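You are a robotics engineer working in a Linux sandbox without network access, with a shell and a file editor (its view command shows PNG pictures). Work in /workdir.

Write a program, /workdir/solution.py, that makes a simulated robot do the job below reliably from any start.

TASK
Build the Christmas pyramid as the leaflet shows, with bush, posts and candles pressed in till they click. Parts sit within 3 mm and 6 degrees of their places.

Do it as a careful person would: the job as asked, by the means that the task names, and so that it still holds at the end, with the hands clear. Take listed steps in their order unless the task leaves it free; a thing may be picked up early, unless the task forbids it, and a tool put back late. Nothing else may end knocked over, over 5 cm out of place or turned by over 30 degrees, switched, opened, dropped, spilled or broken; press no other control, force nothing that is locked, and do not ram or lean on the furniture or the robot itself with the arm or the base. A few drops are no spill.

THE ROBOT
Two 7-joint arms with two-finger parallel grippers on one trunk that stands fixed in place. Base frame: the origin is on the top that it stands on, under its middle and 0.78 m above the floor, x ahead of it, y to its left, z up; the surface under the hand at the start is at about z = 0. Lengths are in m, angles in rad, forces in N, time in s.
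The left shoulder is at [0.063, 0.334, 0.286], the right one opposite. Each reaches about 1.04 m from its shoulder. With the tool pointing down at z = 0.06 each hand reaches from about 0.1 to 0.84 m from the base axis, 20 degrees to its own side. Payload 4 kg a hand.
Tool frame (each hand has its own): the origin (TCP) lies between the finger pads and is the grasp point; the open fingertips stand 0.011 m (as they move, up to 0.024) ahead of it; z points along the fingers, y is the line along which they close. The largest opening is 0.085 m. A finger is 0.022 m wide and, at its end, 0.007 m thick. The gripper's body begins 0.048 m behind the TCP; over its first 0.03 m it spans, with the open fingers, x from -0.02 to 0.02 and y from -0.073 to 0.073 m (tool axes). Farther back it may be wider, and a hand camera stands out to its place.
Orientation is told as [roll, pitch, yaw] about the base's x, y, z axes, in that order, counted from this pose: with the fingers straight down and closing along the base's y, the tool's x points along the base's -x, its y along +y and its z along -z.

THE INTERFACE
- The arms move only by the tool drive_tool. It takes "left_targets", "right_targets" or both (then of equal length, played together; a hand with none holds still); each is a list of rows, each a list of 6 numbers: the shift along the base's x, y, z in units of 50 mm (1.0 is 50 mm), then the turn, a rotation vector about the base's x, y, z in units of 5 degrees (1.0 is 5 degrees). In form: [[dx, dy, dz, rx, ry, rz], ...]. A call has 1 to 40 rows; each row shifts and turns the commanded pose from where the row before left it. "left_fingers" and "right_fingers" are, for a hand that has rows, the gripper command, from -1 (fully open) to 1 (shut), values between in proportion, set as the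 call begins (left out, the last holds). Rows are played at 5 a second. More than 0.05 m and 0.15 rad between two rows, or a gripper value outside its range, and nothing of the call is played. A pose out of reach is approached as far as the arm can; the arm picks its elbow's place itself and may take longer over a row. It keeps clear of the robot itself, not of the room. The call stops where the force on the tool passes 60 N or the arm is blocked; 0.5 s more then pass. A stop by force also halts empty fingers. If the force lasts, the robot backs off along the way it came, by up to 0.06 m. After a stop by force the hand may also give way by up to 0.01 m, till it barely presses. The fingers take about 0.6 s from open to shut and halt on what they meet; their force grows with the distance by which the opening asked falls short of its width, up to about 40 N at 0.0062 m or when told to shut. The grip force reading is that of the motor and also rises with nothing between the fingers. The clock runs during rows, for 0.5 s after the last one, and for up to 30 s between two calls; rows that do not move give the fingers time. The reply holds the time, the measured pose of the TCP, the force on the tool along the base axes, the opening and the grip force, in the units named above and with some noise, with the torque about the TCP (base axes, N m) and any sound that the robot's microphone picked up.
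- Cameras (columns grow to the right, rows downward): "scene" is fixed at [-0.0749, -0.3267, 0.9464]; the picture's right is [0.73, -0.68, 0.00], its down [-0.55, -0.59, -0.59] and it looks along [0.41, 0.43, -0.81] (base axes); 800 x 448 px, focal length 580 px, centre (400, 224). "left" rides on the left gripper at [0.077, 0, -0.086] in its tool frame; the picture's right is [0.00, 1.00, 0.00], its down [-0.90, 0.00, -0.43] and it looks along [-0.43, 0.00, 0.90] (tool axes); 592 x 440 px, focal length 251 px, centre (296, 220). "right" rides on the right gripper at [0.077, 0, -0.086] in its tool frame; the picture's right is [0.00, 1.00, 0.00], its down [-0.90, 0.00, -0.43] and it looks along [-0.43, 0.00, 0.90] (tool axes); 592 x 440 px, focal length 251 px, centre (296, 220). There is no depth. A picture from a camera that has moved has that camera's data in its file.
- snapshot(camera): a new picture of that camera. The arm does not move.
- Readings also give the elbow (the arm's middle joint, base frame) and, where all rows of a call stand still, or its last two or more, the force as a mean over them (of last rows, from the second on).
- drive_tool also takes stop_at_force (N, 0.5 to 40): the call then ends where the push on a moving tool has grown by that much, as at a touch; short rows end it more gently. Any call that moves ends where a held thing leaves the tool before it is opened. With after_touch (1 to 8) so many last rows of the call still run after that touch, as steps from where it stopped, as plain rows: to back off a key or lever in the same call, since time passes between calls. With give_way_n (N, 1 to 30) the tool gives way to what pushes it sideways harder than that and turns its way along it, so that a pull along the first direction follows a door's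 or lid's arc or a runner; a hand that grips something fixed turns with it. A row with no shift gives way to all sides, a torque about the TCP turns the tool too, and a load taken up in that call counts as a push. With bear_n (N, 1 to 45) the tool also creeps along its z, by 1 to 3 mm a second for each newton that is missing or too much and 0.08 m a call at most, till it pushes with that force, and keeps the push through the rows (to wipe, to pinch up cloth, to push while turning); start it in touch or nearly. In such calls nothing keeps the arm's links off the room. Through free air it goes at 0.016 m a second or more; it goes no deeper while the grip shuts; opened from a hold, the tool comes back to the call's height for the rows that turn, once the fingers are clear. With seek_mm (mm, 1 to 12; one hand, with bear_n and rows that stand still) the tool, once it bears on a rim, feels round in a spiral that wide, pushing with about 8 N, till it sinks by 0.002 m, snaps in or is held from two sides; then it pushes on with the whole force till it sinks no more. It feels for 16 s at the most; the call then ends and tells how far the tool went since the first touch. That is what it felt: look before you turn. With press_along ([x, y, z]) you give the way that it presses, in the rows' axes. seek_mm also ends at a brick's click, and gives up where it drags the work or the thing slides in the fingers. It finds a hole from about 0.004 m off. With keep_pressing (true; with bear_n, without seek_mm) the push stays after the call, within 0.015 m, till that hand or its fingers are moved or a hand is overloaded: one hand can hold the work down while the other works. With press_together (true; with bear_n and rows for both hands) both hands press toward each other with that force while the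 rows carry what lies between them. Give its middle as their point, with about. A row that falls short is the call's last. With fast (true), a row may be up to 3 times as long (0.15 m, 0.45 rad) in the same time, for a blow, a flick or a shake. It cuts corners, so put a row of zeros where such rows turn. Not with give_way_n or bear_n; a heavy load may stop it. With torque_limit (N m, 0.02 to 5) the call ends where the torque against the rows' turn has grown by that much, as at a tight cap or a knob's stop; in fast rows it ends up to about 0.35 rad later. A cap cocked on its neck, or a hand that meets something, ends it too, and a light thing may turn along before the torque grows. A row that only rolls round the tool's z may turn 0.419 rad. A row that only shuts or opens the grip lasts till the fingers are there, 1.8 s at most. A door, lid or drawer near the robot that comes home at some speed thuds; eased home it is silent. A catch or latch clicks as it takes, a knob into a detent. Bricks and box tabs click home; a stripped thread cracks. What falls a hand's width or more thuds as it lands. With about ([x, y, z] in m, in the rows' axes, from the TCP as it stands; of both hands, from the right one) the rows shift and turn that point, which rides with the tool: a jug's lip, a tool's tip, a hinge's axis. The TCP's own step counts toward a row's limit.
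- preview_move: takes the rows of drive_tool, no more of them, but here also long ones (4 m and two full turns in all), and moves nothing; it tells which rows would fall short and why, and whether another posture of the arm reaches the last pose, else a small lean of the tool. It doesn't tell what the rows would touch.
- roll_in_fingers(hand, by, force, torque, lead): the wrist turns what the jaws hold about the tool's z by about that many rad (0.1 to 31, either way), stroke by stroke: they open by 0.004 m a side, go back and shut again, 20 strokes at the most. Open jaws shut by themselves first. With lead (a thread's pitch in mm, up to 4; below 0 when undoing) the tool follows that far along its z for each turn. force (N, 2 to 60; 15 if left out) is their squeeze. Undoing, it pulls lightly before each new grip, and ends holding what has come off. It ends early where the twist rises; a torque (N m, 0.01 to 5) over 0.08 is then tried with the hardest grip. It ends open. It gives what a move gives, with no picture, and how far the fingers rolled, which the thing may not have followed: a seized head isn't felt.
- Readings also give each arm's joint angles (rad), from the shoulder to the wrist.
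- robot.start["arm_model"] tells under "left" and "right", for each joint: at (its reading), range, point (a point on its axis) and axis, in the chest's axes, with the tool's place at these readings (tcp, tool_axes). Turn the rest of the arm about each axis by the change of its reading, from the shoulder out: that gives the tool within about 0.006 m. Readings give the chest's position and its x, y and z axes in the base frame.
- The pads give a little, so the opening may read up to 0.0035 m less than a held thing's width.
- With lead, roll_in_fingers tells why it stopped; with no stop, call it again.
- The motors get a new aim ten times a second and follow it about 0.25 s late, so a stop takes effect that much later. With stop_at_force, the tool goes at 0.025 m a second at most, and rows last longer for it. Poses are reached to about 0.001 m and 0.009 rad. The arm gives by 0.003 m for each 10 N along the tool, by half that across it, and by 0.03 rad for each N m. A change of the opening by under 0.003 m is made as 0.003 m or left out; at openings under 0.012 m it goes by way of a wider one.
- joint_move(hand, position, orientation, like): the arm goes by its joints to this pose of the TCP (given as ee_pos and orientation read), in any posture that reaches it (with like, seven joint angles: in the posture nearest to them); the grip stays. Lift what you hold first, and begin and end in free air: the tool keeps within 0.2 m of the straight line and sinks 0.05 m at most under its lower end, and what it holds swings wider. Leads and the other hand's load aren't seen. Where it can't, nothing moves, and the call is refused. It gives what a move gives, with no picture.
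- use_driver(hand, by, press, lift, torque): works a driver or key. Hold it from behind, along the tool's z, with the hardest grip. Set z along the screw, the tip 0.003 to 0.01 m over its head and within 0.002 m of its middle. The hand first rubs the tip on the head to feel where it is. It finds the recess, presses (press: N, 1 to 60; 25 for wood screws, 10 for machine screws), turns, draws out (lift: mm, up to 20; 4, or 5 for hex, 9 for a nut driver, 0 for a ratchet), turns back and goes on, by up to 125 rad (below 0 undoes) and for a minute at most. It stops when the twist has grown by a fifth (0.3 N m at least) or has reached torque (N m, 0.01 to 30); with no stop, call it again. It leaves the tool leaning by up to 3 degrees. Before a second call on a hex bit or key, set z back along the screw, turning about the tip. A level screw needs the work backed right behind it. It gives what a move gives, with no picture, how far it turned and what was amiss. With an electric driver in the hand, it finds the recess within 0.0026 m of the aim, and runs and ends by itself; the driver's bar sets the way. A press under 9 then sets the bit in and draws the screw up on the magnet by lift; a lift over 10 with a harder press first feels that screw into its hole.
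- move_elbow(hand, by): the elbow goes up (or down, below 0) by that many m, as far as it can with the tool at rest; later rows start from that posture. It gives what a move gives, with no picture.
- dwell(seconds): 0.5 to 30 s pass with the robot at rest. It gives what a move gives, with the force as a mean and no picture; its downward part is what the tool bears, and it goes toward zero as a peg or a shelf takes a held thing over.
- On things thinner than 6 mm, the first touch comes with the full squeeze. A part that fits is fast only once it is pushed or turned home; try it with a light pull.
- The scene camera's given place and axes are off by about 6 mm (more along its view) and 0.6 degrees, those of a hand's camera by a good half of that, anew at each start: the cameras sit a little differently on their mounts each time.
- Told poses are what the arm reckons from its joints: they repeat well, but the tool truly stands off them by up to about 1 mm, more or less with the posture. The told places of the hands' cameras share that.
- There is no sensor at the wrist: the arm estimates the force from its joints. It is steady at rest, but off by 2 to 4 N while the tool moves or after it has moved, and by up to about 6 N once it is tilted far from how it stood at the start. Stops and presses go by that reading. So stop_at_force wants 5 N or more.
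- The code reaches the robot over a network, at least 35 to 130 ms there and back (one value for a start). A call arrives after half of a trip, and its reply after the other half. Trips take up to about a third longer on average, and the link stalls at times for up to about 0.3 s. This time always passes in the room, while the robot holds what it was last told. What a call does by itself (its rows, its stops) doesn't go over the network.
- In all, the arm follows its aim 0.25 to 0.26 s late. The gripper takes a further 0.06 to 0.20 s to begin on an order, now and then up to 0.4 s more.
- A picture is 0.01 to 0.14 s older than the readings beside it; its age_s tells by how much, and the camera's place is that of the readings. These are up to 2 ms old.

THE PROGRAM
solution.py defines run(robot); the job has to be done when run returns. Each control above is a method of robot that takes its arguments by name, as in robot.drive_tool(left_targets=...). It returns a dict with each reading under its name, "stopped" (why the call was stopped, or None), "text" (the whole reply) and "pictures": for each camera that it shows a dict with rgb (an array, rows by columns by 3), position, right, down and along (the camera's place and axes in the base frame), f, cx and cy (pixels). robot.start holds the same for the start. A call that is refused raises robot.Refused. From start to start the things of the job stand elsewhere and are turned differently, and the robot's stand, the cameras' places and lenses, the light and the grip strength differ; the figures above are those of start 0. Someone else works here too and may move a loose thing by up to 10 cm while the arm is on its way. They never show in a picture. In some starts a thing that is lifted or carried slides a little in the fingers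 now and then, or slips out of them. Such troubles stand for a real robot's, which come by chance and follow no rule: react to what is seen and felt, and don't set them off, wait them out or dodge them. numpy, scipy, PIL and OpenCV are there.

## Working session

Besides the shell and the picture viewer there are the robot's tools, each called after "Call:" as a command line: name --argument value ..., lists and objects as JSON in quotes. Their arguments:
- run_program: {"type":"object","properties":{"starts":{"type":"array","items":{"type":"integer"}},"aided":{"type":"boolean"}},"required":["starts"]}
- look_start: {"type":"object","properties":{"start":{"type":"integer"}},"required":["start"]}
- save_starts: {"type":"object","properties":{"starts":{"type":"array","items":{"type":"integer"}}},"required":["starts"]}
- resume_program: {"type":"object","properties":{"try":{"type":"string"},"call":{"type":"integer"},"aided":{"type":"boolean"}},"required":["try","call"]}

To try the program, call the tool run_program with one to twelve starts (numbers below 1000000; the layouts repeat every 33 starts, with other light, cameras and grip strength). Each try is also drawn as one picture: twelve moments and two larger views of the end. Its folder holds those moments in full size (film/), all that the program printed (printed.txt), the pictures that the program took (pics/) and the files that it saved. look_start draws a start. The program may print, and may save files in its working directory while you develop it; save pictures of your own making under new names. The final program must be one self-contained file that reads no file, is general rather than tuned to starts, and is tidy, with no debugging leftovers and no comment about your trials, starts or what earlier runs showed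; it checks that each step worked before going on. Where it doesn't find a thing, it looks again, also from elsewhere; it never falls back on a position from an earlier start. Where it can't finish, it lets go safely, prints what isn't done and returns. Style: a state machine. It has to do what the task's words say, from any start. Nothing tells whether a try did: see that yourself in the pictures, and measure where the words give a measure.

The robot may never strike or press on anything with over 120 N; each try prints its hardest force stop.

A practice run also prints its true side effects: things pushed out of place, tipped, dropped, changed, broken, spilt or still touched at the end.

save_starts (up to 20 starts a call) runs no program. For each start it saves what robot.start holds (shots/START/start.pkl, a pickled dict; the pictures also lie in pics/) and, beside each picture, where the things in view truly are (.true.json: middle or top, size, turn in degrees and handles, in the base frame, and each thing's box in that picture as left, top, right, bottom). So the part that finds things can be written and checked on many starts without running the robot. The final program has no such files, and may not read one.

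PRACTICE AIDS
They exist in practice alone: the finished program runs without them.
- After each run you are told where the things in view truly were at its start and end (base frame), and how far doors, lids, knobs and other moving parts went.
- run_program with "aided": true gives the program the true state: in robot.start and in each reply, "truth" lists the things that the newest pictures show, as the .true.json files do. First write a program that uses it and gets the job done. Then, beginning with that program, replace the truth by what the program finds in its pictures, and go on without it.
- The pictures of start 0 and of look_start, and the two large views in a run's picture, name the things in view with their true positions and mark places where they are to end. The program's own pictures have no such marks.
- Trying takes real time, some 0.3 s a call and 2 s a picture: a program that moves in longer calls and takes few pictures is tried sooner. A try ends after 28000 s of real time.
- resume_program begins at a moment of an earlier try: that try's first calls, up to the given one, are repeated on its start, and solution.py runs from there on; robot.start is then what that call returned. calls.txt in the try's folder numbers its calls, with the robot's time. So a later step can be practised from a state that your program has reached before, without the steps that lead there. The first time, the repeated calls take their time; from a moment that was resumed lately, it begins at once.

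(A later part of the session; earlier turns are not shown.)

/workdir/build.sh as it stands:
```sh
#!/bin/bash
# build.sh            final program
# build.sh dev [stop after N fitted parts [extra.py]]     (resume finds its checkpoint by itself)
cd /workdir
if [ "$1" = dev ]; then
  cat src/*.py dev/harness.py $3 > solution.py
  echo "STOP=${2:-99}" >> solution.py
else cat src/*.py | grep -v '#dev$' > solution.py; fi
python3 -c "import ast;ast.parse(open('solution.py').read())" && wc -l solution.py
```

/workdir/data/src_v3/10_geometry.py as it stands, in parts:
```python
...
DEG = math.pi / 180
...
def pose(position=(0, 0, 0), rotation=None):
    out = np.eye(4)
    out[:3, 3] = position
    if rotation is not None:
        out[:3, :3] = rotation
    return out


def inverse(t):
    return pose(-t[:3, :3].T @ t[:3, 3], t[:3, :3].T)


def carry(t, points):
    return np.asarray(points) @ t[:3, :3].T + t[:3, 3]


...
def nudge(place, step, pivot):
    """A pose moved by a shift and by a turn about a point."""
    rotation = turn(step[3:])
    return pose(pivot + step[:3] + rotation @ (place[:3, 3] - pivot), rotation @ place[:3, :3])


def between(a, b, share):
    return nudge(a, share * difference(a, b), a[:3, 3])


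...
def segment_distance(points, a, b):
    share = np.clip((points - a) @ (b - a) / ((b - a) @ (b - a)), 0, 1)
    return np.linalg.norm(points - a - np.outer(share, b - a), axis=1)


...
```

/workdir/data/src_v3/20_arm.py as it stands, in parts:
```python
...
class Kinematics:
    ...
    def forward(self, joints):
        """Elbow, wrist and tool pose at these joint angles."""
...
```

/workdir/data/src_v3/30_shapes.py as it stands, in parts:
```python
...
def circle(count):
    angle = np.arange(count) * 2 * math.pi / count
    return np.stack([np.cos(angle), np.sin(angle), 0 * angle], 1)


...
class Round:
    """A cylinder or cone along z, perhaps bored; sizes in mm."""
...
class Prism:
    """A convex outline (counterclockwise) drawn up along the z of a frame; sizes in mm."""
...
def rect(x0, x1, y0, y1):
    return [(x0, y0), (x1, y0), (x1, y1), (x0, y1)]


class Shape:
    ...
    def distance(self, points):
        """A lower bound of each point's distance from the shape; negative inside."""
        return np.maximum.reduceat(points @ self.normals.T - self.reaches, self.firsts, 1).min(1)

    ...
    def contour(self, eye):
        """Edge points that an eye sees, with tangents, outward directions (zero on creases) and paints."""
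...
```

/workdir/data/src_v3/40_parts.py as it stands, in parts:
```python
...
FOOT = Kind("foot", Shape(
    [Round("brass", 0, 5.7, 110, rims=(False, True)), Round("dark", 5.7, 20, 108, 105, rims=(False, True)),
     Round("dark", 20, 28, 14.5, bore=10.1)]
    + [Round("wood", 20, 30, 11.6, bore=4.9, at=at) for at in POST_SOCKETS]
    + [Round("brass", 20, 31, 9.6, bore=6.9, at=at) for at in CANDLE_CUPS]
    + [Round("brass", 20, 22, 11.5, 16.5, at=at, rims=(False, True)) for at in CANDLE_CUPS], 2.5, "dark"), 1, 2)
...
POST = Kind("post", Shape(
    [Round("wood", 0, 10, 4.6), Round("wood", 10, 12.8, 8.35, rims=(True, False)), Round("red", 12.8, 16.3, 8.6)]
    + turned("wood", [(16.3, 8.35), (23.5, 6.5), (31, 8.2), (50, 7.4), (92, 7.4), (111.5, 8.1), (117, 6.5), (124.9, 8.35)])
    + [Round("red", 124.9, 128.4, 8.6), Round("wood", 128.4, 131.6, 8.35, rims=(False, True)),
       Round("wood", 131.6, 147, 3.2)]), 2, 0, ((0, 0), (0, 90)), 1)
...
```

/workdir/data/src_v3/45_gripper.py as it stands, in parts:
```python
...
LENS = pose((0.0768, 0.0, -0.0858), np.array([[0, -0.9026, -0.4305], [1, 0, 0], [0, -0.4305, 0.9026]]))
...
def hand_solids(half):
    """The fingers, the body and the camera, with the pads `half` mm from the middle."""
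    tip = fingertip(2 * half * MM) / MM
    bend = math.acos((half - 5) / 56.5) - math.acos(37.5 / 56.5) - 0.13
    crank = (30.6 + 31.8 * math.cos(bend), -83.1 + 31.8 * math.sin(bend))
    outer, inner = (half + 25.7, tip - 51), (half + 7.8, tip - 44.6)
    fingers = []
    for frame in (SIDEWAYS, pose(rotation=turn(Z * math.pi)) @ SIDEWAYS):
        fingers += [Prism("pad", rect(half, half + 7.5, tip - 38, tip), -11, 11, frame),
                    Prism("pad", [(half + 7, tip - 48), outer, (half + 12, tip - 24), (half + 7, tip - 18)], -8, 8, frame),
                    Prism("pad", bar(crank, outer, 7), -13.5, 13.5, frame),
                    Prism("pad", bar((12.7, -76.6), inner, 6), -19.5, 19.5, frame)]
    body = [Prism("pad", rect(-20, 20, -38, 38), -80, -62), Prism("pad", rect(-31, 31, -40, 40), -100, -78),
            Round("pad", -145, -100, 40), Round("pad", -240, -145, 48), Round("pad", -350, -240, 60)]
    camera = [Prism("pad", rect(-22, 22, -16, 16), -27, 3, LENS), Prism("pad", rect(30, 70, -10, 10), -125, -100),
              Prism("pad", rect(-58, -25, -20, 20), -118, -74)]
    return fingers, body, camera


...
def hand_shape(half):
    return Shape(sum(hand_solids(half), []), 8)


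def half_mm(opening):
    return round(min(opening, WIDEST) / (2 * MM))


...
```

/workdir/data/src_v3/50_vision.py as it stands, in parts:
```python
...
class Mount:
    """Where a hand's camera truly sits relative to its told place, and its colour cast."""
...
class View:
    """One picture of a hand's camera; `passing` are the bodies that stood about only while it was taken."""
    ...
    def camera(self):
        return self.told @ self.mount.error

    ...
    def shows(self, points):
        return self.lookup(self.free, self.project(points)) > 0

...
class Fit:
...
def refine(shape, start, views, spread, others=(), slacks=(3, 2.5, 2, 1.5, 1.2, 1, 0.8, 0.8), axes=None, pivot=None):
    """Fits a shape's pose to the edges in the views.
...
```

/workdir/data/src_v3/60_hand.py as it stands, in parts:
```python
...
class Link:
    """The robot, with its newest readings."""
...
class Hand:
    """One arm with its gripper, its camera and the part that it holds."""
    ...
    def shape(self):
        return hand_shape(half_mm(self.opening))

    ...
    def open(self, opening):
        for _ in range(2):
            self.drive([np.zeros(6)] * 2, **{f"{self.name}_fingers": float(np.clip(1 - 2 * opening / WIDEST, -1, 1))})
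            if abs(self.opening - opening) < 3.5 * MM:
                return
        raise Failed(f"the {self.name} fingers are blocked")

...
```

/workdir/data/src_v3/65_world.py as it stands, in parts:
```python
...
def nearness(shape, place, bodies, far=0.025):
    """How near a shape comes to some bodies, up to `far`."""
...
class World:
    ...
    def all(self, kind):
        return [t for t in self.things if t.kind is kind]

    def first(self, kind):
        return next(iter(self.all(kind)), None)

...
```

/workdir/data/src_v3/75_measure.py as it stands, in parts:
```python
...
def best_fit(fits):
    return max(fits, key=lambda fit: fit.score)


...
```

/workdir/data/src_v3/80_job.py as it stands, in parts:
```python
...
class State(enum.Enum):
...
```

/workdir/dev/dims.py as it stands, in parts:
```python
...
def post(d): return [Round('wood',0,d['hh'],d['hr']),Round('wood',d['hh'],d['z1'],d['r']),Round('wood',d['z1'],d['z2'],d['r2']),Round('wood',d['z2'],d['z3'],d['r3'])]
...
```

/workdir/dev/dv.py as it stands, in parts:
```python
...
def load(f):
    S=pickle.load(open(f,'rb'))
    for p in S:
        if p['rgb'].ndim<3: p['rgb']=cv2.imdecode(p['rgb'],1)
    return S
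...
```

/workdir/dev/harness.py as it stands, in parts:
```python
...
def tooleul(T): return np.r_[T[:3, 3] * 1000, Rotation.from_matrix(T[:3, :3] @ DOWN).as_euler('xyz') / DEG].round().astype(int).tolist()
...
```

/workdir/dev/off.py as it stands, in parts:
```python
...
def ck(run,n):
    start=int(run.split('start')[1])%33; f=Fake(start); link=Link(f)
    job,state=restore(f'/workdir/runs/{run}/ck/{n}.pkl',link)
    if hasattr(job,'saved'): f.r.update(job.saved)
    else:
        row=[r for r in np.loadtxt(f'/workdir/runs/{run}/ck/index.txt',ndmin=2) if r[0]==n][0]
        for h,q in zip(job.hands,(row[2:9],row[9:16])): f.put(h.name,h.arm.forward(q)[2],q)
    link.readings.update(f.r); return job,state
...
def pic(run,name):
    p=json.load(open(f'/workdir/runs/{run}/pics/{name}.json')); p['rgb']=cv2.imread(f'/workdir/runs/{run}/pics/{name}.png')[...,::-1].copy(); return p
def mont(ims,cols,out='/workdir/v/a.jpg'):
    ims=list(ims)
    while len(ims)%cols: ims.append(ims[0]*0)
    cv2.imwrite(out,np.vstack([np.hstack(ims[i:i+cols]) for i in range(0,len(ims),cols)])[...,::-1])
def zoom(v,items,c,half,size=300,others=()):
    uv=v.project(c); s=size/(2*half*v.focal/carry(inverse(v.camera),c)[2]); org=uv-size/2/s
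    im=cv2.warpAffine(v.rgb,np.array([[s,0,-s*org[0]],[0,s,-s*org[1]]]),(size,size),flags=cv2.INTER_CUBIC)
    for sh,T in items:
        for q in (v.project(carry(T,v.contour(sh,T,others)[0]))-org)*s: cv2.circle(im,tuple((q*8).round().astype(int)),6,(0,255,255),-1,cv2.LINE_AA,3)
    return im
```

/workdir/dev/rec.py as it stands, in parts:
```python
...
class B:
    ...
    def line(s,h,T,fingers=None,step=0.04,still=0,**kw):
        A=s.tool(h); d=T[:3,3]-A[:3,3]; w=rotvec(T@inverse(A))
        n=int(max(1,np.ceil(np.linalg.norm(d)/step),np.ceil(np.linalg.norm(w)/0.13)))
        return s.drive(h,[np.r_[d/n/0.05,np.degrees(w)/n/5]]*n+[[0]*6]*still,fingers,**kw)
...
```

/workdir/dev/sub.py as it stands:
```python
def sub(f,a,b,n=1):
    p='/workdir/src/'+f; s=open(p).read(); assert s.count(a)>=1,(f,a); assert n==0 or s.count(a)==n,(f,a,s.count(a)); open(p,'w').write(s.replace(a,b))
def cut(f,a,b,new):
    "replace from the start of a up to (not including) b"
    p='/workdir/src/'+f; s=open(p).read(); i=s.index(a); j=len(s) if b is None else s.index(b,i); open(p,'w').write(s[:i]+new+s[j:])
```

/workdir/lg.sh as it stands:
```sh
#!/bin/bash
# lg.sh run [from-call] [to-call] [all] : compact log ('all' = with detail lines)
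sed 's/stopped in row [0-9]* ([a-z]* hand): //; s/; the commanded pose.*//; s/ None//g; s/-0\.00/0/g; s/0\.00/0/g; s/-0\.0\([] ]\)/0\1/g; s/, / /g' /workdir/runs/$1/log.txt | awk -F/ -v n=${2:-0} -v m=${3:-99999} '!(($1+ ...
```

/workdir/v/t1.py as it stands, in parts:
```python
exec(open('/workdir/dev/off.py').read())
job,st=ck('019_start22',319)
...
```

View /workdir/v/a.jpg

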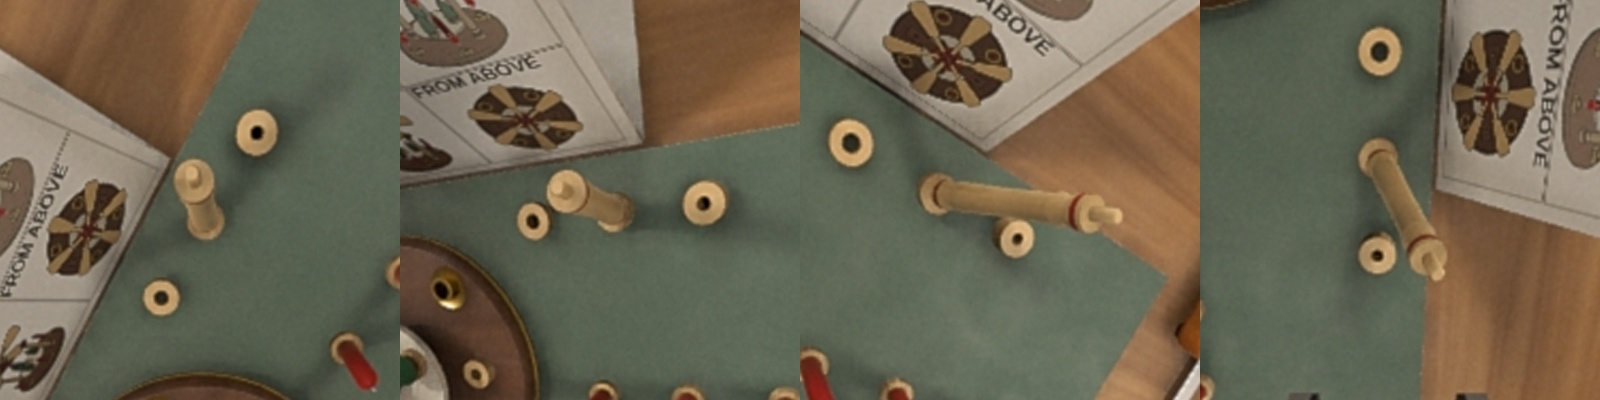

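```bash
cd /workdir; ls runs/019_start22/ runs/019_start22/pics | sed -n 1,14p | tr '\n' ' '; cat > v/t2.py <<'E'
exec(open('/workdir/dev/off.py').read())
run=sys.argv[1]; c=np.array(eval(sys.argv[2])); lo,hi=int(sys.argv[3]),int(sys.argv[4]); half=float(sys.argv[5]) if len(sys.argv)>5 else .1
ims=[]
for f in sorted(glob.glob(f'/workdir/runs/{run}/pics/*.png')):
    n=os.path.basename(f)[:-4]
    if 'scene' in n or not lo<=int(n.split('_')[0])<=hi: continue
    v=View(pic(run,n),Mount(),.03)
    if v.shows(c):
        im=zoom(v,[],c,half,200); cv2.putText(im,n,(3,12),0,.45,(255,255,0),1); ims.append(im)
k=max(1,math.ceil(len(ims)/24)); mont(ims[::k],8); print(len(ims))
E
python3 v/t2.py 019_start22 "(.47,-.17,.08)" 0 360; sed -n 300,316p runs/019_start22/calls.txt | cut -c1-200
```

```text
runs/019_start22/: calls.txt ck film film.png log.txt o pics printed.txt solution.py  runs/019_start22/pics: 000_left.json 000_left.png 37
300 470.8 s drive_tool
301 471.8 s drive_tool
302 472.9 s drive_tool
303 474.3 s drive_tool
304 476.0 s drive_tool
305 476.1 s snapshot
306 476.2 s snapshot
307 479.8 s joint_move
308 480.9 s drive_tool
309 482.4 s drive_tool
310 484.6 s joint_move
311 484.6 s snapshot
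312 488.8 s joint_move
313 488.8 s snapshot
314 494.5 s joint_move
315 494.5 s snapshot
316 497.8 s joint_move
```

View /workdir/v/a.jpg

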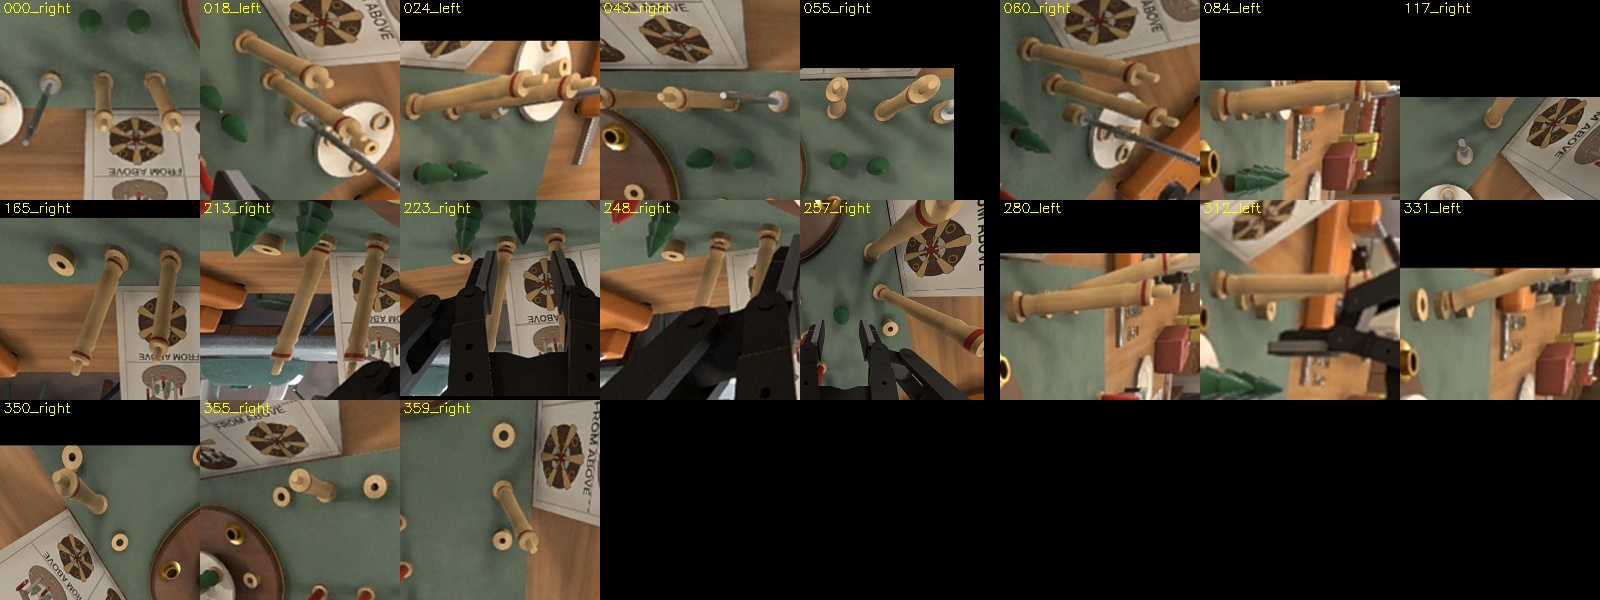

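```bash
cd /workdir; cat > v/t3.py <<'E'
exec(open('/workdir/dev/off.py').read())
run=sys.argv[1]; job,st=ck(run,int(sys.argv[2])); w=job.world; H={h.name:h for h in job.hands}
fy=w.first(FOOT).place[1,3]
for y in (round(fy,2)-.13,round(fy,2)-.19):
  base=pose((.47,y,.009)); print('post',y)
  for f in sorted(glob.glob(f'/workdir/runs/{run}/pics/*.png'),key=lambda f:int(os.path.basename(f).split('_')[0])):
    n=os.path.basename(f)[:-4]
    if 'scene' in n or int(n.split('_')[0])>int(sys.argv[3]): continue
    v=View(pic(run,n),H[n.split('_')[1]].mount,.03)
    if not (v.shows(carry(base,.02*Z)) and v.shows(carry(base,.1*Z))): continue
    fits=[refine(POST.shape,nudge(base,np.r_[0,0,0,l*DEG],base[:3,3]+.005*Z),[v],[.0007]*3+[3*DEG]*2+[.001],pivot=.005*Z,slacks=(3,2,1.5,1)) for l in [0*X,*3*circle(6),*7*circle(10),*13*circle(16)]]
    b=best_fit(fits)
    if b.score>.45: print('  ',n,'%.2f'%b.score,np.round(b.place[:2,2]/DEG,1))
E
python3 v/t3.py 019_start22 319 360; ./lg.sh 019_start25 | grep -n "FAILED APPROACH\|close" | head
```

```text
post -0.11
   000_right 0.73 [0.  0.2]
   013_left 0.75 [0.1 0.3]
   018_left 0.70 [-0.2  0.3]
   021_left 0.69 [-0.2  0.1]
   024_left 0.70 [-0.2  0.3]
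   034_left 0.69 [0.  0.1]
   043_right 0.75 [-0.2  0. ]
   045_right 0.73 [ 0.2 -0.2]
   055_right 0.69 [-0.  -0.3]
   057_right 0.73 [-0.1  0.3]
   060_right 0.68 [-0.1  0.4]
   062_right 0.72 [0.3 0.2]
   079_right 0.49 [11.4 -8.9]
   084_left 0.54 [1.8 1.4]
   100_left 0.54 [1.7 1.1]
   120_right 0.78 [0. 0.]
   129_right 0.49 [-13.9   2.2]
   145_right 0.66 [-0.   0.3]
   165_right 0.65 [-0.3  0.2]
   168_right 0.67 [-0.4  0.2]
   213_right 0.70 [-0.1  0.1]
   221_right 0.75 [-0.1  0.1]
   232_right 0.63 [-0.4  0.8]
   257_right 0.69 [-0. -0.]
   270_left 0.65 [-0.   1.6]
   280_left 0.64 [0.  1.7]
   301_left 0.47 [-0.1  1.2]
   312_left 0.52 [-0.4  1. ]
   318_right 0.74 [-0.3  0.1]
   320_right 0.81 [-0.2 -0.1]
   359_right 0.94 [-0.3 -1.2]
post -0.17
   000_right 0.70 [0.2 0.5]
   013_left 0.60 [0.2 0.1]
   018_left 0.71 [-0.3  0.2]
   021_left 0.71 [-0.1  0.1]
   024_left 0.53 [0.6 0.7]
   043_right 0.70 [-0.1 -0. ]
   045_right 0.67 [-0.6 -1.1]
   055_right 0.69 [ 0.  -0.3]
   057_right 0.54 [-0.3  0.2]
   060_right 0.73 [-0.4  0.5]
   062_right 0.65 [-0.4 -0. ]
   120_right 0.69 [0.  0.3]
   165_right 0.67 [ 10.1 -11.7]
   168_right 0.65 [  9.8 -11.4]
   213_right 0.67 [  9.  -11.2]
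   223_right 0.73 [  8.4 -10.9]
   232_right 0.73 [ 8.5 -9.6]
   257_right 0.55 [ 7.9 -9.3]
   331_left 0.67 [ 9.5 -6.3]
   345_left 0.67 [ 9.7 -9.4]
   350_right 0.47 [ 9.  -9.7]
   352_right 0.69 [ 4.2 -6.7]
   357_right 0.56 [  9.4 -10.2]
   359_right 0.61 [-0.4  8. ]
31:279/480 close 0.17 133.02 moved [3.5 -2.5 -0.1 0 0.0 -0.1] (truth [8.0 -11.6 -1.5] -93.00 14)
32:279/480 FAILED APPROACH the post is not where it was
37:291/517 close 0.46 137.40 moved [-9.0 -2.0 1.2 -1.4 3.9 -10.4] (truth [-2.57 1.86 -1.94] -93.00 14)
```

```bash
cd /workdir; W=200 ./lg.sh 019_start22 122 160 all | grep -v "seat?\|sink" | head -20; sed -n 122,150p runs/019_start22/calls.txt | tr '\n' ';'; ls runs/019_start22/ck | tr '\n' ' '; python3 v/t2.py 019_start22 "(.47,-.19,.12)" 136 166 .15; W=200 ./lg.sh 019_start25 | grep "PLAN turntable"; ls runs/019_start22/pics | grep png | sed -n 50,70p | tr '\n' ' '
```

```text
122/209 ~register 0.68 479.04 [-0.28 -0.85 -0.09 0 -0.01 0]
122/209 FITTED spindle 0 (truth [-0.55 -0.46 0.75] -85.00 0) askew 0
122/209 ~-- CHOOSE cpu 55 real 548
122/209 ~cost 4.05 1.23 1.41
122/209 PLAN turntable right seat 0 cost 1.23 1.41 grasp (-7 -12 36 0 -42 60) take (504 -309 46 -9 -36 -49) 36 put (347 20 92 0 -42 0) 36
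128/221 ~close 0.88 324.00 moved [-0.36 0.64 -0.68 -0.03 -0.74 -0.23] (truth [-0.13 -0.50 1.16] 95.00 10)
131/224 ~close 0.88 776.33 moved [-0.26 0.66 -0.75 0.04 -0.67 -0.14] (truth [-0.07 -0.38 1.22] 95.00 10)
134/229 ~grasped 19.90 of 20 [0.68 0.19 -0.08 0.12 0.27 0.03] [-1.70 -0.40 0.10]
135/230 ~-- ALIGN cpu 57 real 593
139/236 ~foot 0.73 135.82 [360.5 20.9 8.8 0.0 0 -0.1]
141/237 ~foot 0.74 473.57 [360.2 20.7 8.9 0.0 0 -0.1]
142/241 ~onlooker (404 145 362 45 0 146)
143/241 ~register 0.70 423.65 [0.52 -0.68 -0.13 0 0 0]
143/241 ~spindle 0.67 425.44 [360.6 20.5 32.1 -0.1 -0.4 -0.1] (truth [-0.06 -0.65 -0.06] -85.00 0)
143/241 ~grip 0.68 669.19 [0.18 0.39 -0.20 0.07 -0.33 0.34] slid 0.68 [0.19 0.40 -0.20 0.06 -0.34 0.35] was (truth [-0.15 0.14 0.96] 150 0) now ([-0.01 -0.24 0.86])
143/241 ~-- INSERT cpu 58 real 622
144/243 ~  miss [0.14 0.28 0]
147/246 ~  in 11.00 hop [0 0] left 0.30 off [-1.1 0.1 142.7]
152/251 ~  in 20.50 hop [0 0] left 0.20 off [-1.0 0.3 122.4]
122 209.7 s snapshot;123 213.8 s joint_move;124 215.1 s drive_tool;125 216.7 s drive_tool;126 219.7 s joint_move;127 221.0 s drive_tool;128 221.1 s snapshot;129 222.8 s joint_move;130 224.6 s drive_tool;131 224.6 s snapshot;132 225.7 s drive_tool;133 227.7 s drive_tool;134 229.2 s drive_tool;135 230.6 s drive_tool;136 232.5 s drive_tool;137 234.8 s joint_move;138 236.0 s drive_tool;139 236.1 s snapshot;140 237.7 s drive_tool;141 237.7 s snapshot;142 241.1 s joint_move;143 241.1 s snapshot;144 243.5 s drive_tool;145 244.5 s drive_tool;146 245.4 s drive_tool;147 246.4 s drive_tool;148 247.3 s drive_tool;149 248.3 s drive_tool;150 249.2 s drive_tool;102.pkl 110.pkl 122.pkl 135.pkl 143.pkl 184.pkl 196.pkl 206.pkl 216.pkl 227.pkl 235.pkl 245.pkl 256.pkl 264.pkl 275.pkl 286.pkl 293.pkl 306.pkl 311.pkl 319.pkl 327.pkl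 348.pkl 357.pkl 378.pkl 51.pkl 60.pkl 67.pkl 81.pkl 92.pkl index.txt 1
124/224 PLAN turntable right seat 0 cost 0.77 1.83 grasp (-7 -12 36 0 -42 60) take (520 -428 42 -1 -36 -2) 36 put (367 -90 92 0 -42 120) 36
223_right.png 232_right.png 236_right.png 238_left.png 248_right.png 249_left.png 255_right.png 257_right.png 265_right.png 267_right.png 270_left.png 279_right.png 280_left.png 286_right.png 288_right.png 297_right.png 299_right.png 301_left.png 311_right.png 312_left.png 318_right.png 
```

```bash
cd /workdir; cat > v/t4.py <<'E'
exec(open('/workdir/dev/off.py').read())
run=sys.argv[1]
job,st=ck(run,int(sys.argv[2])); w=job.world; f=job.link.robot
posts=w.all(POST); post=min(posts,key=lambda t:t.place[1,3])
_c=Link.call
def near(h,T,q):
    e,wr,_=h.arm.forward(q); top=carry(post.place,POST.shape.skin)
    return 'hand %.0f fore %.0f load %s'%(nearness(h.shape,T,[post.body],.2)*1000,segment_distance(top,e,wr).min()*1000, h.load and '%.0f'%(1000*nearness(h.load.kind.shape,T@h.grip,[post.body],.2)))
def call(self,c,**a):
    h=job.hand; q0,T0=h.joints,h.tool
    r=_c(self,c,**a); q1,T1=h.joints,h.tool
    if c=='joint_move': path=[(h.arm.forward(q0+s*(q1-q0))[2],q0+s*(q1-q0)) for s in np.linspace(0,1,30)]
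    else: path=[(between(T0,T1,s),q0+s*(q1-q0)) for s in np.linspace(0,1,10)]
    T,q=min(path,key=lambda p:nearness(h.shape,p[0],[post.body],.2))
    print(c,h.name,tooleul(T1),'min',tooleul(T),near(h,T,q),q1.round(1)); return r
Link.call=call
def show(*a,**k): pass
def log(*a,**k): pass
Hand.look=lambda s:print('look') or 1
locate=lambda kind,start,*a:Fit(start,.8,200)
review_loose=lambda *a:None
def track_foot(*a): raise SystemExit
def shut(s): f.r[s.name+'_grip_width']=job.link.readings[s.name+'_grip_width']=job.plan.grasp.width; print('shut')
Hand.shut=shut
def checkpoint(*a): pass
job.run(st)
E
python3 v/t4.py 019_start22 122; python3 v/t4.py 019_start25 124; python3 v/t2.py 019_start22 "(.47,-.19,.12)" 136 166 .15;  ls runs/019_start22/pics | grep png | awk -F_ '$1>120 && $1<170' | tr '\n' ' '
```

```text
joint_move right [360, 20, 212, 0, 0, -45] min [362, 20, 211, 0, 0, -45] hand 145 fore 423 load None [ 0.8  0.4 -0.   1.6  0.   1.1  1.5]
drive_tool right [360, 20, 212, 0, 0, -45] min [360, 20, 212, 0, 0, -45] hand 145 fore 423 load None [ 0.9  0.4 -0.   1.6  0.   1.1  1.5]
drive_tool right [360, 20, 271, 0, 0, -45] min [360, 20, 212, 0, 0, -45] hand 145 fore 424 load None [ 0.9  0.4 -0.   1.5  0.   1.3  1.5]
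joint_move right [594, -309, 176, -9, -36, -49] min [518, -157, 208, -3, -22, -52] hand 24 fore 356 load None [0.4 0.6 0.  1.6 0.8 1.  1.4]
drive_tool right [594, -309, 116, -9, -36, -49] min [594, -309, 122, -9, -36, -49] hand 25 fore 220 load None [ 0.4  0.7 -0.   1.7  0.9  0.9  1.2]
look
drive_tool right [594, -309, 176, -9, -36, -49] min [594, -309, 122, -9, -36, -49] hand 25 fore 220 load None [ 0.4  0.6 -0.   1.6  0.8  1.   1.4]
joint_move right [504, -309, 156, -9, -36, -49] min [521, -308, 159, -9, -36, -49] hand 16 fore 254 load None [ 0.5  0.5 -0.   1.9  0.9  0.9  1.1]
drive_tool right [504, -309, 96, -9, -36, -49] min [504, -309, 96, -9, -36, -49] hand 18 fore 194 load None [ 0.5  0.7 -0.   2.   1.   0.8  1. ]
look
drive_tool right [504, -309, 76, -9, -36, -49] min [504, -309, 76, -9, -36, -49] hand 15 fore 175 load None [ 0.5  0.7 -0.   2.   1.   0.8  0.9]
drive_tool right [504, -309, 46, -9, -36, -49] min [504, -309, 46, -9, -36, -49] hand 6 fore 147 load None [ 0.5  0.8 -0.   2.   1.1  0.7  0.8]
shut
drive_tool right [504, -309, 71, -9, -36, -49] min [504, -309, 46, -9, -36, -49] hand 6 fore 147 load 94 [ 0.5  0.7 -0.   2.   1.   0.8  0.9]
drive_tool right [504, -309, 171, -9, -36, -49] min [504, -309, 71, -9, -36, -49] hand 15 fore 170 load 93 [ 0.5  0.5 -0.   1.9  0.8  0.9  1.2]
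joint_move right [411, -43, 313, 0, -42, 0] min [505, -278, 185, -8, -36, -44] hand 25 fore 288 load 63 [ 1.1  0.1 -0.   2.   0.9  0.9  1.5]
drive_tool right [411, -43, 283, 0, -42, 0] min [411, -43, 283, 0, -42, 0] hand 108 fore 461 load 91 [1.1 0.2 0.  2.  1.  0.8 1.4]
look
joint_move right [360, -79, 211, 0, 0, -60] min [362, -80, 211, 0, 0, -60] hand 151 fore 423 load None [ 0.7  0.3 -0.   1.8  0.   1.   1.4]
drive_tool right [360, -79, 211, 0, 0, -60] min [360, -79, 211, 0, 0, -60] hand 153 fore 423 load None [ 0.7  0.3 -0.   1.8 -0.   1.   1.4]
drive_tool right [360, -79, 311, 0, 0, -60] min [360, -79, 211, 0, 0, -60] hand 153 fore 424 load None [ 0.7  0.2 -0.   1.6 -0.   1.3  1.4]
joint_move right [583, -492, 142, -1, -36, -2] min [534, -219, 273, 13, -19, -61] hand 74 fore 417 load None [-0.1  0.5  0.4  2.1  1.5 -0.4  1.9]
drive_tool right [583, -492, 112, -1, -36, -2] min [583, -492, 112, -1, -36, -2] hand 115 fore 302 load None [-0.2  0.6  0.4  2.1  1.2 -0.4  2.1]
look
drive_tool right [520, -428, 92, -1, -36, -2] min [520, -428, 92, -1, -36, -2] hand 71 fore 271 load None [ 0.2  0.6  0.7  2.4  0.9 -0.6  2.4]
look
drive_tool right [520, -428, 72, -1, -36, -2] min [520, -428, 72, -1, -36, -2] hand 64 fore 257 load None [ 0.2  0.7  0.6  2.4  0.8 -0.7  2.5]
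drive_tool right [520, -428, 42, -1, -36, -2] min [520, -428, 52, -1, -36, -2] hand 58 fore 245 load None [ 0.1  0.8  0.6  2.4  0.7 -0.8  2.6]
shut
drive_tool right [520, -428, 67, -1, -36, -2] min [520, -428, 42, -1, -36, -2] hand 63 fore 239 load 110 [ 0.2  0.7  0.6  2.4  0.8 -0.7  2.5]
drive_tool right [520, -428, 167, -1, -36, -2] min [520, -428, 67, -1, -36, -2] hand 68 fore 254 load 109 [ 0.1  0.4  0.6  2.3  1.3 -0.3  2. ]
joint_move right [277, -91, 283, 0, -42, 120] min [396, -340, 165, 3, 3, -176] hand 56 fore 335 load 31 [ 0.2  0.2  0.   2.  -0.7  1.3 -0.9]
look
1
129_right.png 131_right.png 133_left.png 145_right.png 146_left.png 153_right.png 156_right.png 165_right.png 168_right.png 
```

```bash
cd /workdir; W=200 ./lg.sh 019_start25 124 290 | grep -v "seat?\|sink" | head -30; python3 v/t3.py 019_start25 124 300 | tail -22; cat > v/t5.py <<'E'
exec(open('/workdir/dev/off.py').read())
job,st=ck('019_start22',135); w=job.world
post=min(w.all(POST),key=lambda t:t.place[1,3]); T=job.plan.take.tool
P=carry(inverse(T)@post.place,POST.shape.skin); d=hand_shape(18).distance(P); print(P[d.argmin()]*1000,d.min()*1000)
print('top in tool',carry(inverse(T)@post.place,[.147*Z,.13*Z,.1*Z])*1000)
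E
python3 v/t5.py
```

```text
124/224 FITTED spindle 0 (truth [-0.19 -1.15 0.89] -84.00 0) askew 0
124/224 PLAN turntable right seat 0 cost 0.77 1.83 grasp (-7 -12 36 0 -42 60) take (520 -428 42 -1 -36 -2) 36 put (367 -90 92 0 -42 120) 36
186/311 FITTED turntable 0 (truth [-0.05 -1.49 0.72] 30 0) askew 0
186/311 PLAN spruce right seat 0 cost 0.22 0.71 grasp (-7 0 41 0 -25 0) take (257 -461 49 0 -25 -153) 38 put (383 -43 104 0 -25 -135) 38
205/350 no side view the left hand has no clear way
205/350 no side view the left hand has no clear way
216/368 FITTED spruce 0 (truth [0.47 0.36 1.69] 142.00 1) askew 0
216/368 PLAN spruce right seat 2 cost 0.50 0.69 grasp (4 0 43 0 12 0) take (382 -242 50 0 12 -45) 38 put (378 -113 105 -1 10 -91) 38
245/423 FITTED spruce 2 (truth [-0.58 -0.81 1.38] 55.00 1) askew 0
245/423 PLAN spruce right seat 1 cost 0.84 0.79 grasp (-7 0 41 0 -25 0) take (423 -253 50 0 -25 -33) 38 put (319 -75 105 0 -23 -17) 38
273/468 FITTED spruce 1 (truth [-0.50 -0.87 1.06] 92.00 0) askew -2.03
273/468 PLAN post right seat 0 cost 0.10 0.10 grasp (0 0 109 0 0 0) take (471 -209 118 0 0 -68) 32 put (361 -11 137 0 0 -30) 32
279/480 close 0.17 133.02 moved [3.5 -2.5 -0.1 0 0.0 -0.1] (truth [8.0 -11.6 -1.5] -93.00 14)
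279/480 FAILED APPROACH the post is not where it was
288/508 found post (0.41 0.15) ((476 -227 9 4 4 -5))
288/508 found post (0.51 0.28) ((474 -223 9 7 2 20))
288/508 found vane holder (0.28 0.27 0.26) 
288/508 PLAN post right seat 1 cost 0.39 0.06 grasp (0 0 109 0 0 0) take (483 -234 117 -6 3 -116) 32 put (361 -147 138 0 0 -90) 32
   122_right 0.75 [-0.  0.]
   148_right 0.49 [0.4 1.2]
   237_right 0.75 [ 5.6 -4.7]
   248_right 0.73 [ 5.8 -9.6]
   266_right 0.65 [  5.9 -12.3]
post -0.27
   000_left 0.64 [-0.7 -0. ]
   000_right 0.76 [0.2 0.7]
   017_left 0.65 [-0.3  0.1]
   019_left 0.73 [-0.3  0.2]
   022_left 0.50 [-0.1  0.3]
   039_right 0.68 [ 0.5 -0. ]
   041_right 0.72 [0.8 1.8]
   044_right 0.69 [-0.2  0.8]
   054_right 0.72 [0.  0.1]
   056_right 0.61 [-0.1  1. ]
   059_right 0.67 [-0.5  0.8]
   062_right 0.77 [-0.3  0.3]
   122_right 0.67 [0.1 0.3]
   248_right 0.52 [0.  1.5]
   256_right 0.76 [-0.5  0.1]
   286_right 0.75 [-0.6 -0.1]
[  37.92   36.61 -171.33] 5.620690638637591
top in tool [[  39.08   39.3  -172.61]
 [  49.     41.49 -158.97]
 [  66.49   45.36 -134.91]]
```

```bash
cd /workdir; cat > v/t6.py <<'E'
exec(open('/workdir/dev/off.py').read())
# pictures of one hand that show the other hand's wrist
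ims=[]; out=[]
for run in sys.argv[1:]:
    idx=np.loadtxt(f'/workdir/runs/{run}/ck/index.txt',ndmin=2)
    for row in idx:
        job,st=ck(run,int(row[0]))
        if st is not State.INSERT or not job.watched: continue
        h=job.hand; o=h.other
        for f in glob.glob(f'/workdir/runs/{run}/pics/*{o.name}.json'):
            p=json.load(open(f))
            if np.linalg.norm(np.array(p['position'])-carry(o.tool,LENS[:3,3]))<.004:
                v=View(pic(run,os.path.basename(f)[:-5]),o.mount,o.opening); c=carry(h.tool,(0.03,0,-.16))
                if v.shows(c): out.append((v,h.tool,h.opening,carry(inverse(h.tool),v.camera[:3,3])))
                break
pickle.dump([(v.rgb,v.camera,v.focal,v.centre,T,op,e) for v,T,op,e in out],open('/workdir/v/wrist.pkl','wb'))
print(len(out)); print([ (e*1000).round().astype(int).tolist() for *_,e in out])
E
python3 v/t6.py 019_start0 019_start2 019_start7
```

```text
45
[[174, 176, -82], [-155, 213, -20], [-151, -215, -23], [-129, 225, -33], [175, 172, -89], [-20, 292, -81], [-110, 227, -42], [110, 228, -43], [137, 215, -36], [66, -236, -72], [76, -237, -72], [71, -238, -61], [-82, -228, -72], [49, 229, -107], [150, 230, -139], [-153, -193, -54], [99, 228, -78], [-128, 225, -33], [-197, 183, -143], [178, -203, -104], [111, -224, -40], [-185, 180, -23], [76, 236, -47], [-151, 190, -76], [12, -244, -76], [-79, -227, -94], [76, -236, -61], [160, -230, -130], [66, 278, -113], [138, 225, -137], [94, 229, -80], [215, -144, -43], [186, 181, -47], [174, 175, -88], [-111, 228, -38], [-97, 282, -65], [109, 229, -41], [-49, 237, -76], [-95, 228, -75], [-105, 228, -76], [-86, 226, -81], [-45, 246, -69], [64, 283, -101], [162, -237, -135], [-193, -132, 28]]
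```

```bash
cd /workdir; cat > v/t7.py <<'E'
exec(open('/workdir/dev/off.py').read())
D=pickle.load(open('/workdir/v/wrist.pkl','rb')); ims=[]
for k in eval(sys.argv[1]):
    rgb,cam,f,c,T,op,e=D[k]
    # resample on the tool's y=0 plane: x right, -z up
    xs=np.linspace(-.12,.13,375); zs=np.linspace(-.33,.03,540); G=np.stack(np.broadcast_arrays(xs[None],0,zs[:,None]),-1)
    s=carry(inverse(cam)@T,G); uv=(c+f*s[...,:2]/s[...,2:]).astype(np.float32)
    im=cv2.remap(rgb,uv[...,0],uv[...,1],cv2.INTER_CUBIC); im=(255*(im/255)**.7).astype(np.uint8)
    sh=hand_shape(half_mm(op)); P=sh.contour(e)[0]; P=P+(e-P)*(P[:,1]/(P[:,1]-e[1]))[:,None]
    for q in P: cv2.circle(im,(int((q[0]+.12)*1500),int((q[2]+.33)*1500)),1,(0,255,255),-1)
    for z in range(-300,1,50): cv2.putText(im,str(z),(2,int((z/1000+.33)*1500)),0,.4,(255,255,0),1); cv2.line(im,(0,int((z/1000+.33)*1500)),(40,int((z/1000+.33)*1500)),(255,255,0))
    for x in range(-100,130,50): cv2.line(im,(int((x/1000+.12)*1500),0),(int((x/1000+.12)*1500),20),(255,255,0)); cv2.putText(im,str(x),(int((x/1000+.12)*1500),30),0,.4,(255,255,0),1)
    cv2.putText(im,str((e*1000).round()),(100,530),0,.5,(255,255,0),1); ims.append(im)
mont(ims,4)
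E
python3 v/t7.py "[5,24,13,28,14,43,18,31]"
```

```text
(no output)
```

View /workdir/v/a.jpg

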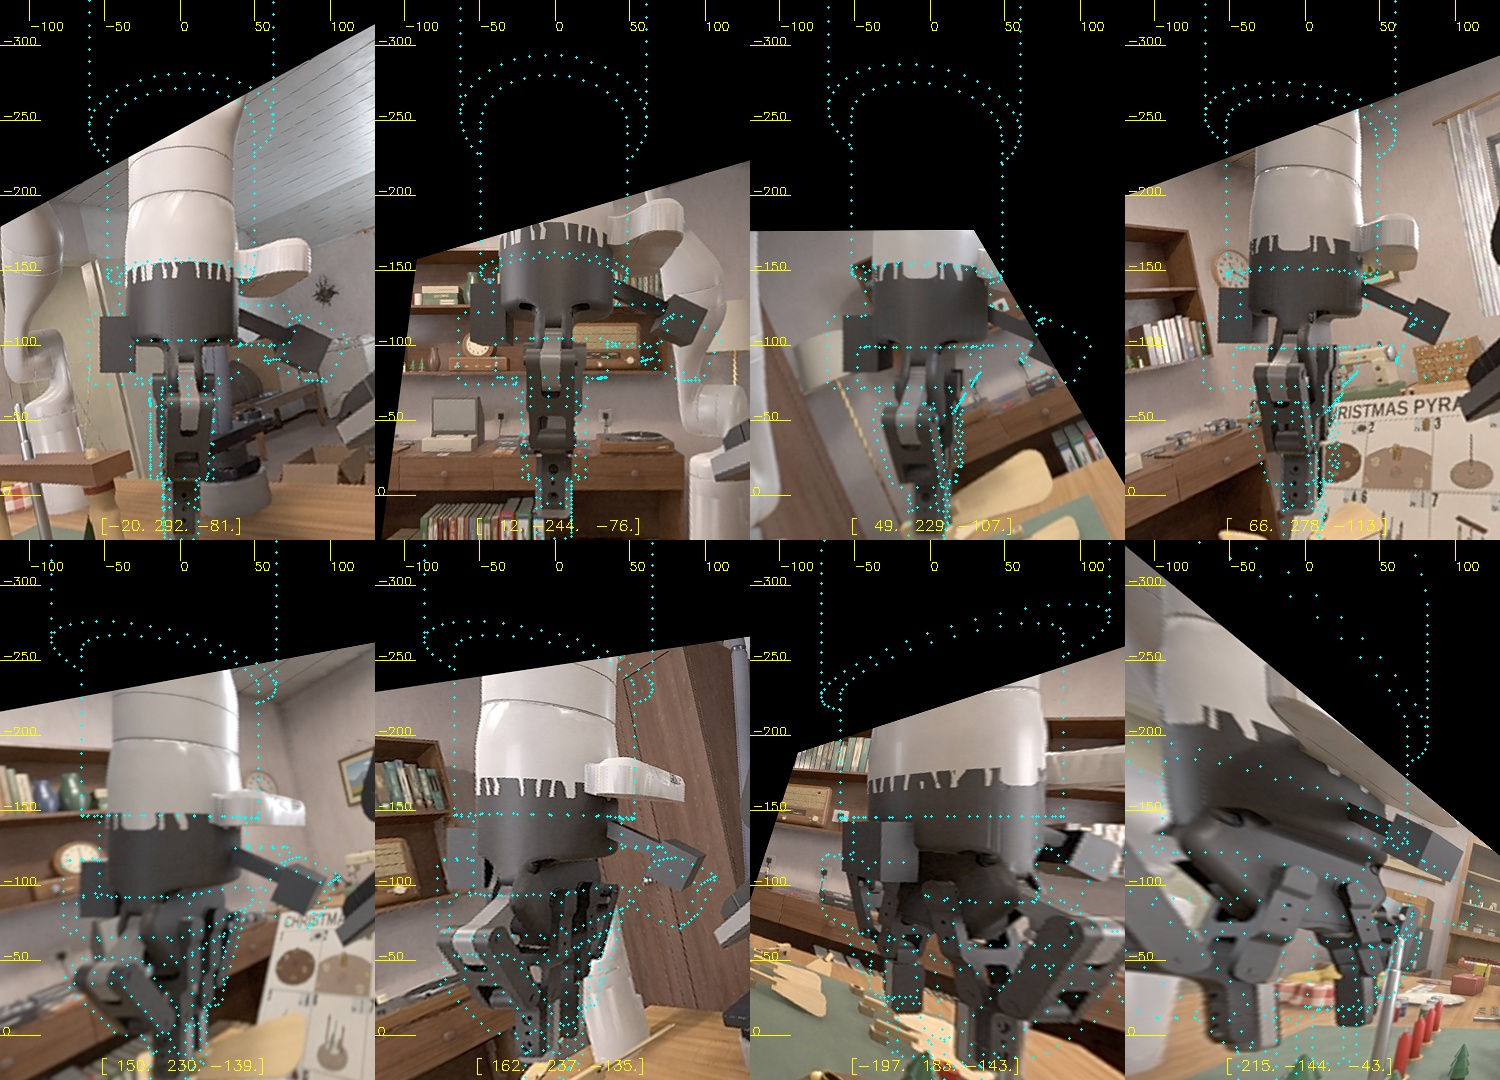

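```bash
cd /workdir; python3 - <<'E'
exec(open('dev/sub.py').read())
sub('45_gripper.py','''              Prism("pad", rect(-58, -25, -20, 20), -118, -74)]''','''              Prism("pad", rect(-58, -25, -20, 20), -118, -74), Prism("pad", rect(25, 75, -49, 49), -168, -133)]''')
sub('45_gripper.py','Round("pad", -240, -145, 48)','Round("pad", -240, -145, 44)')
E
./build.sh dev; W=200 ./lg.sh 019_start18 112 142 all | grep -v "sink\|141/256 det" | head -30; sed -n 112,143p runs/019_start18/calls.txt | tr '\n' ';'; echo;  ./lg.sh 019_start25 700 2000 | grep -v "detour\|found\|seat?" | awk '!s[$2 $3 $4 $5]++' | head -30
```

```text
2416 solution.py
112/199 ~register 0.72 500.10 [0.48 -0.80 -0.82 -0.01 -0.01 -0.01]
112/199 ~seat? spindle 0 True 0.69 405.89 [0.33 0.06 0.13 -0.20 -0.30 0] (truth [-0.07 -0.39 0.44] -86.00 0)
112/199 FITTED spindle 0 (truth [-0.20 -0.04 0.57] -86.00 0) askew 0
112/199 ~-- CHOOSE cpu 48 real 479
112/199 ~cost 4.03 0.63 2.00
112/199 PLAN turntable right seat 0 cost 0.63 2.00 grasp (-7 -12 36 0 -42 60) take (509 -421 43 -2 -34 -12) 36 put (347 -80 92 0 -42 0) 36
114/204 detour 0.02 (420 -200 380 0 0 180)
119/223 ~close 0.86 360.90 moved [-0.58 -0.41 1.07 -0.27 -0.25 -0.18] (truth [0.17 -0.95 -0.06] 16.00 8)
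121/224 ~close 0.85 808.85 moved [-0.70 -0.43 1.09 -0.27 -0.21 -0.20] (truth [0.22 -1.05 -0.09] 16.00 8)
124/229 ~grasped 20.10 of 20 [-0.51 -0.79 0.51 -0.42 0.04 -0.21] [-1.40 -0.20 1.60]
125/230 ~-- ALIGN cpu 49 real 528
127/235 REFUSED joint_move was refused: it found no way there; nothing moved
127/235 REFUSED joint_move was refused: it found no way there; nothing moved
128/236 REFUSED joint_move was refused: it found no way there; nothing moved
128/236 detour 0.02 (420 -200 380 0 0 180)
128/236 REFUSED joint_move was refused: it found no way there; nothing moved
128/236 REFUSED joint_move was refused: it found no way there; nothing moved
129/238 REFUSED joint_move was refused: it found no way there; nothing moved
129/238 REFUSED joint_move was refused: it found no way there; nothing moved
129/238 REFUSED joint_move was refused: it found no way there; nothing moved
130/239 REFUSED joint_move was refused: it found no way there; nothing moved
130/239 detour 0.02 (360 -480 380 0 0 180)
130/239 REFUSED joint_move was refused: it found no way there; nothing moved
130/239 REFUSED joint_move was refused: it found no way there; nothing moved
131/241 REFUSED joint_move was refused: it found no way there; nothing moved
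131/241 REFUSED joint_move was refused: it found no way there; nothing moved
131/241 REFUSED joint_move was refused: it found no way there; nothing moved
132/243 REFUSED joint_move was refused: it found no way there; nothing moved
132/243 detour 0.02 (420 -200 380 0 0 -106)
132/243 REFUSED joint_move was refused: it found no way there; nothing moved
112 199.1 s snapshot;113 202.9 s joint_move;114 204.3 s drive_tool;115 206.3 s drive_tool;116 212.8 s joint_move;117 220.9 s joint_move;118 223.0 s drive_tool;119 223.1 s snapshot;120 224.7 s drive_tool;121 224.7 s snapshot;122 225.8 s drive_tool;123 227.7 s drive_tool;124 229.2 s drive_tool;125 230.6 s drive_tool;126 233.3 s drive_tool;127 235.3 s drive_tool;128 236.8 s drive_tool;129 238.4 s drive_tool;130 239.9 s drive_tool;131 241.4 s drive_tool;132 243.0 s drive_tool;133 244.6 s drive_tool;134 245.9 s drive_tool;135 247.5 s drive_tool;136 249.0 s drive_tool;137 250.6 s drive_tool;138 252.1 s drive_tool;139 253.7 s drive_tool;140 255.1 s drive_tool;141 256.9 s drive_tool;142 285.4 s drive_tool;143 292.3 s drive_tool;
705/1186 replanning (0.01 0.04)
705/1186 PLAN vane right seat cost 0.48 0.48 grasp (39 -10 36 -31 -10 -174) take (181 220 41 -2 -8 167) 44 put (214 -254 40 2 -23 -158) 44
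745/1270 hub 0.54 930.55 [361.2 -77.7 183.4 -0.7 -0.7 -61.2] (truth [0.73 -0.58 0.64] -91.00 1)
755/1281 hub 0.49 629.55 [360.3 -79.0 183.5 -0.1 0.5 -60.9] (truth [0.55 -0.87 0.50] -91.00 1)
755/1281 FITTED vane 5 (truth [0.69 -1.18 -0.53] 149.00 5) askew 0
791/1364 FAILED SET_DOWN the right hand has no clear way
792/1374 REPLAN 0.77 (467 246 43 -2 11 -158)
793/1378 REPLAN 0.81 (305 220 43 -2 11 157)
794/1382 REPLAN 0.83 (245 60 43 -2 11 157)
795/1388 REPLAN 0.83 (299 217 43 -2 11 112)
796/1392 REPLAN 0.85 (239 57 43 -2 11 112)
797/1398 REPLAN 0.85 (413 -401 43 -2 11 67)
798/1400 REPLAN 0.90 (291 225 43 -2 11 22)
799/1404 REPLAN 0.91 (307 226 43 -2 11 -158)
800/1408 REPLAN 0.93 (231 65 43 -2 11 22)
801/1414 REPLAN 0.94 (411 -395 43 -2 11 22)
802/1416 REPLAN 0.96 (465 240 43 -2 11 157)
803/1420 REPLAN 1.00 (419 -403 43 -2 11 112)
804/1422 REPLAN 1.03 (247 66 43 -2 11 -158)
805/1427 REPLAN 1.24 (425 -400 43 -2 11 157)
806/1429 REPLAN 1.27 (427 -394 43 -2 11 -158)
807/1431 REPLAN 1.35 (233 59 43 -2 11 67)
808/1437 REPLAN 1.55 (293 231 43 -2 11 -23)
809/1442 REPLAN 1.55 (465 251 43 -2 11 -113)
810/1445 REPLAN 1.59 (233 71 43 -2 11 -23)
811/1450 REPLAN 1.68 (305 231 43 -2 11 -113)
812/1455 REPLAN 1.79 (425 -389 43 -2 11 -113)
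813/1457 REPLAN 1.83 (413 -389 43 -2 11 -23)
814/1459 REPLAN 1.95 (299 234 43 -2 11 -68)
815/1464 REPLAN 2.00 (245 71 43 -2 11 -113)
```

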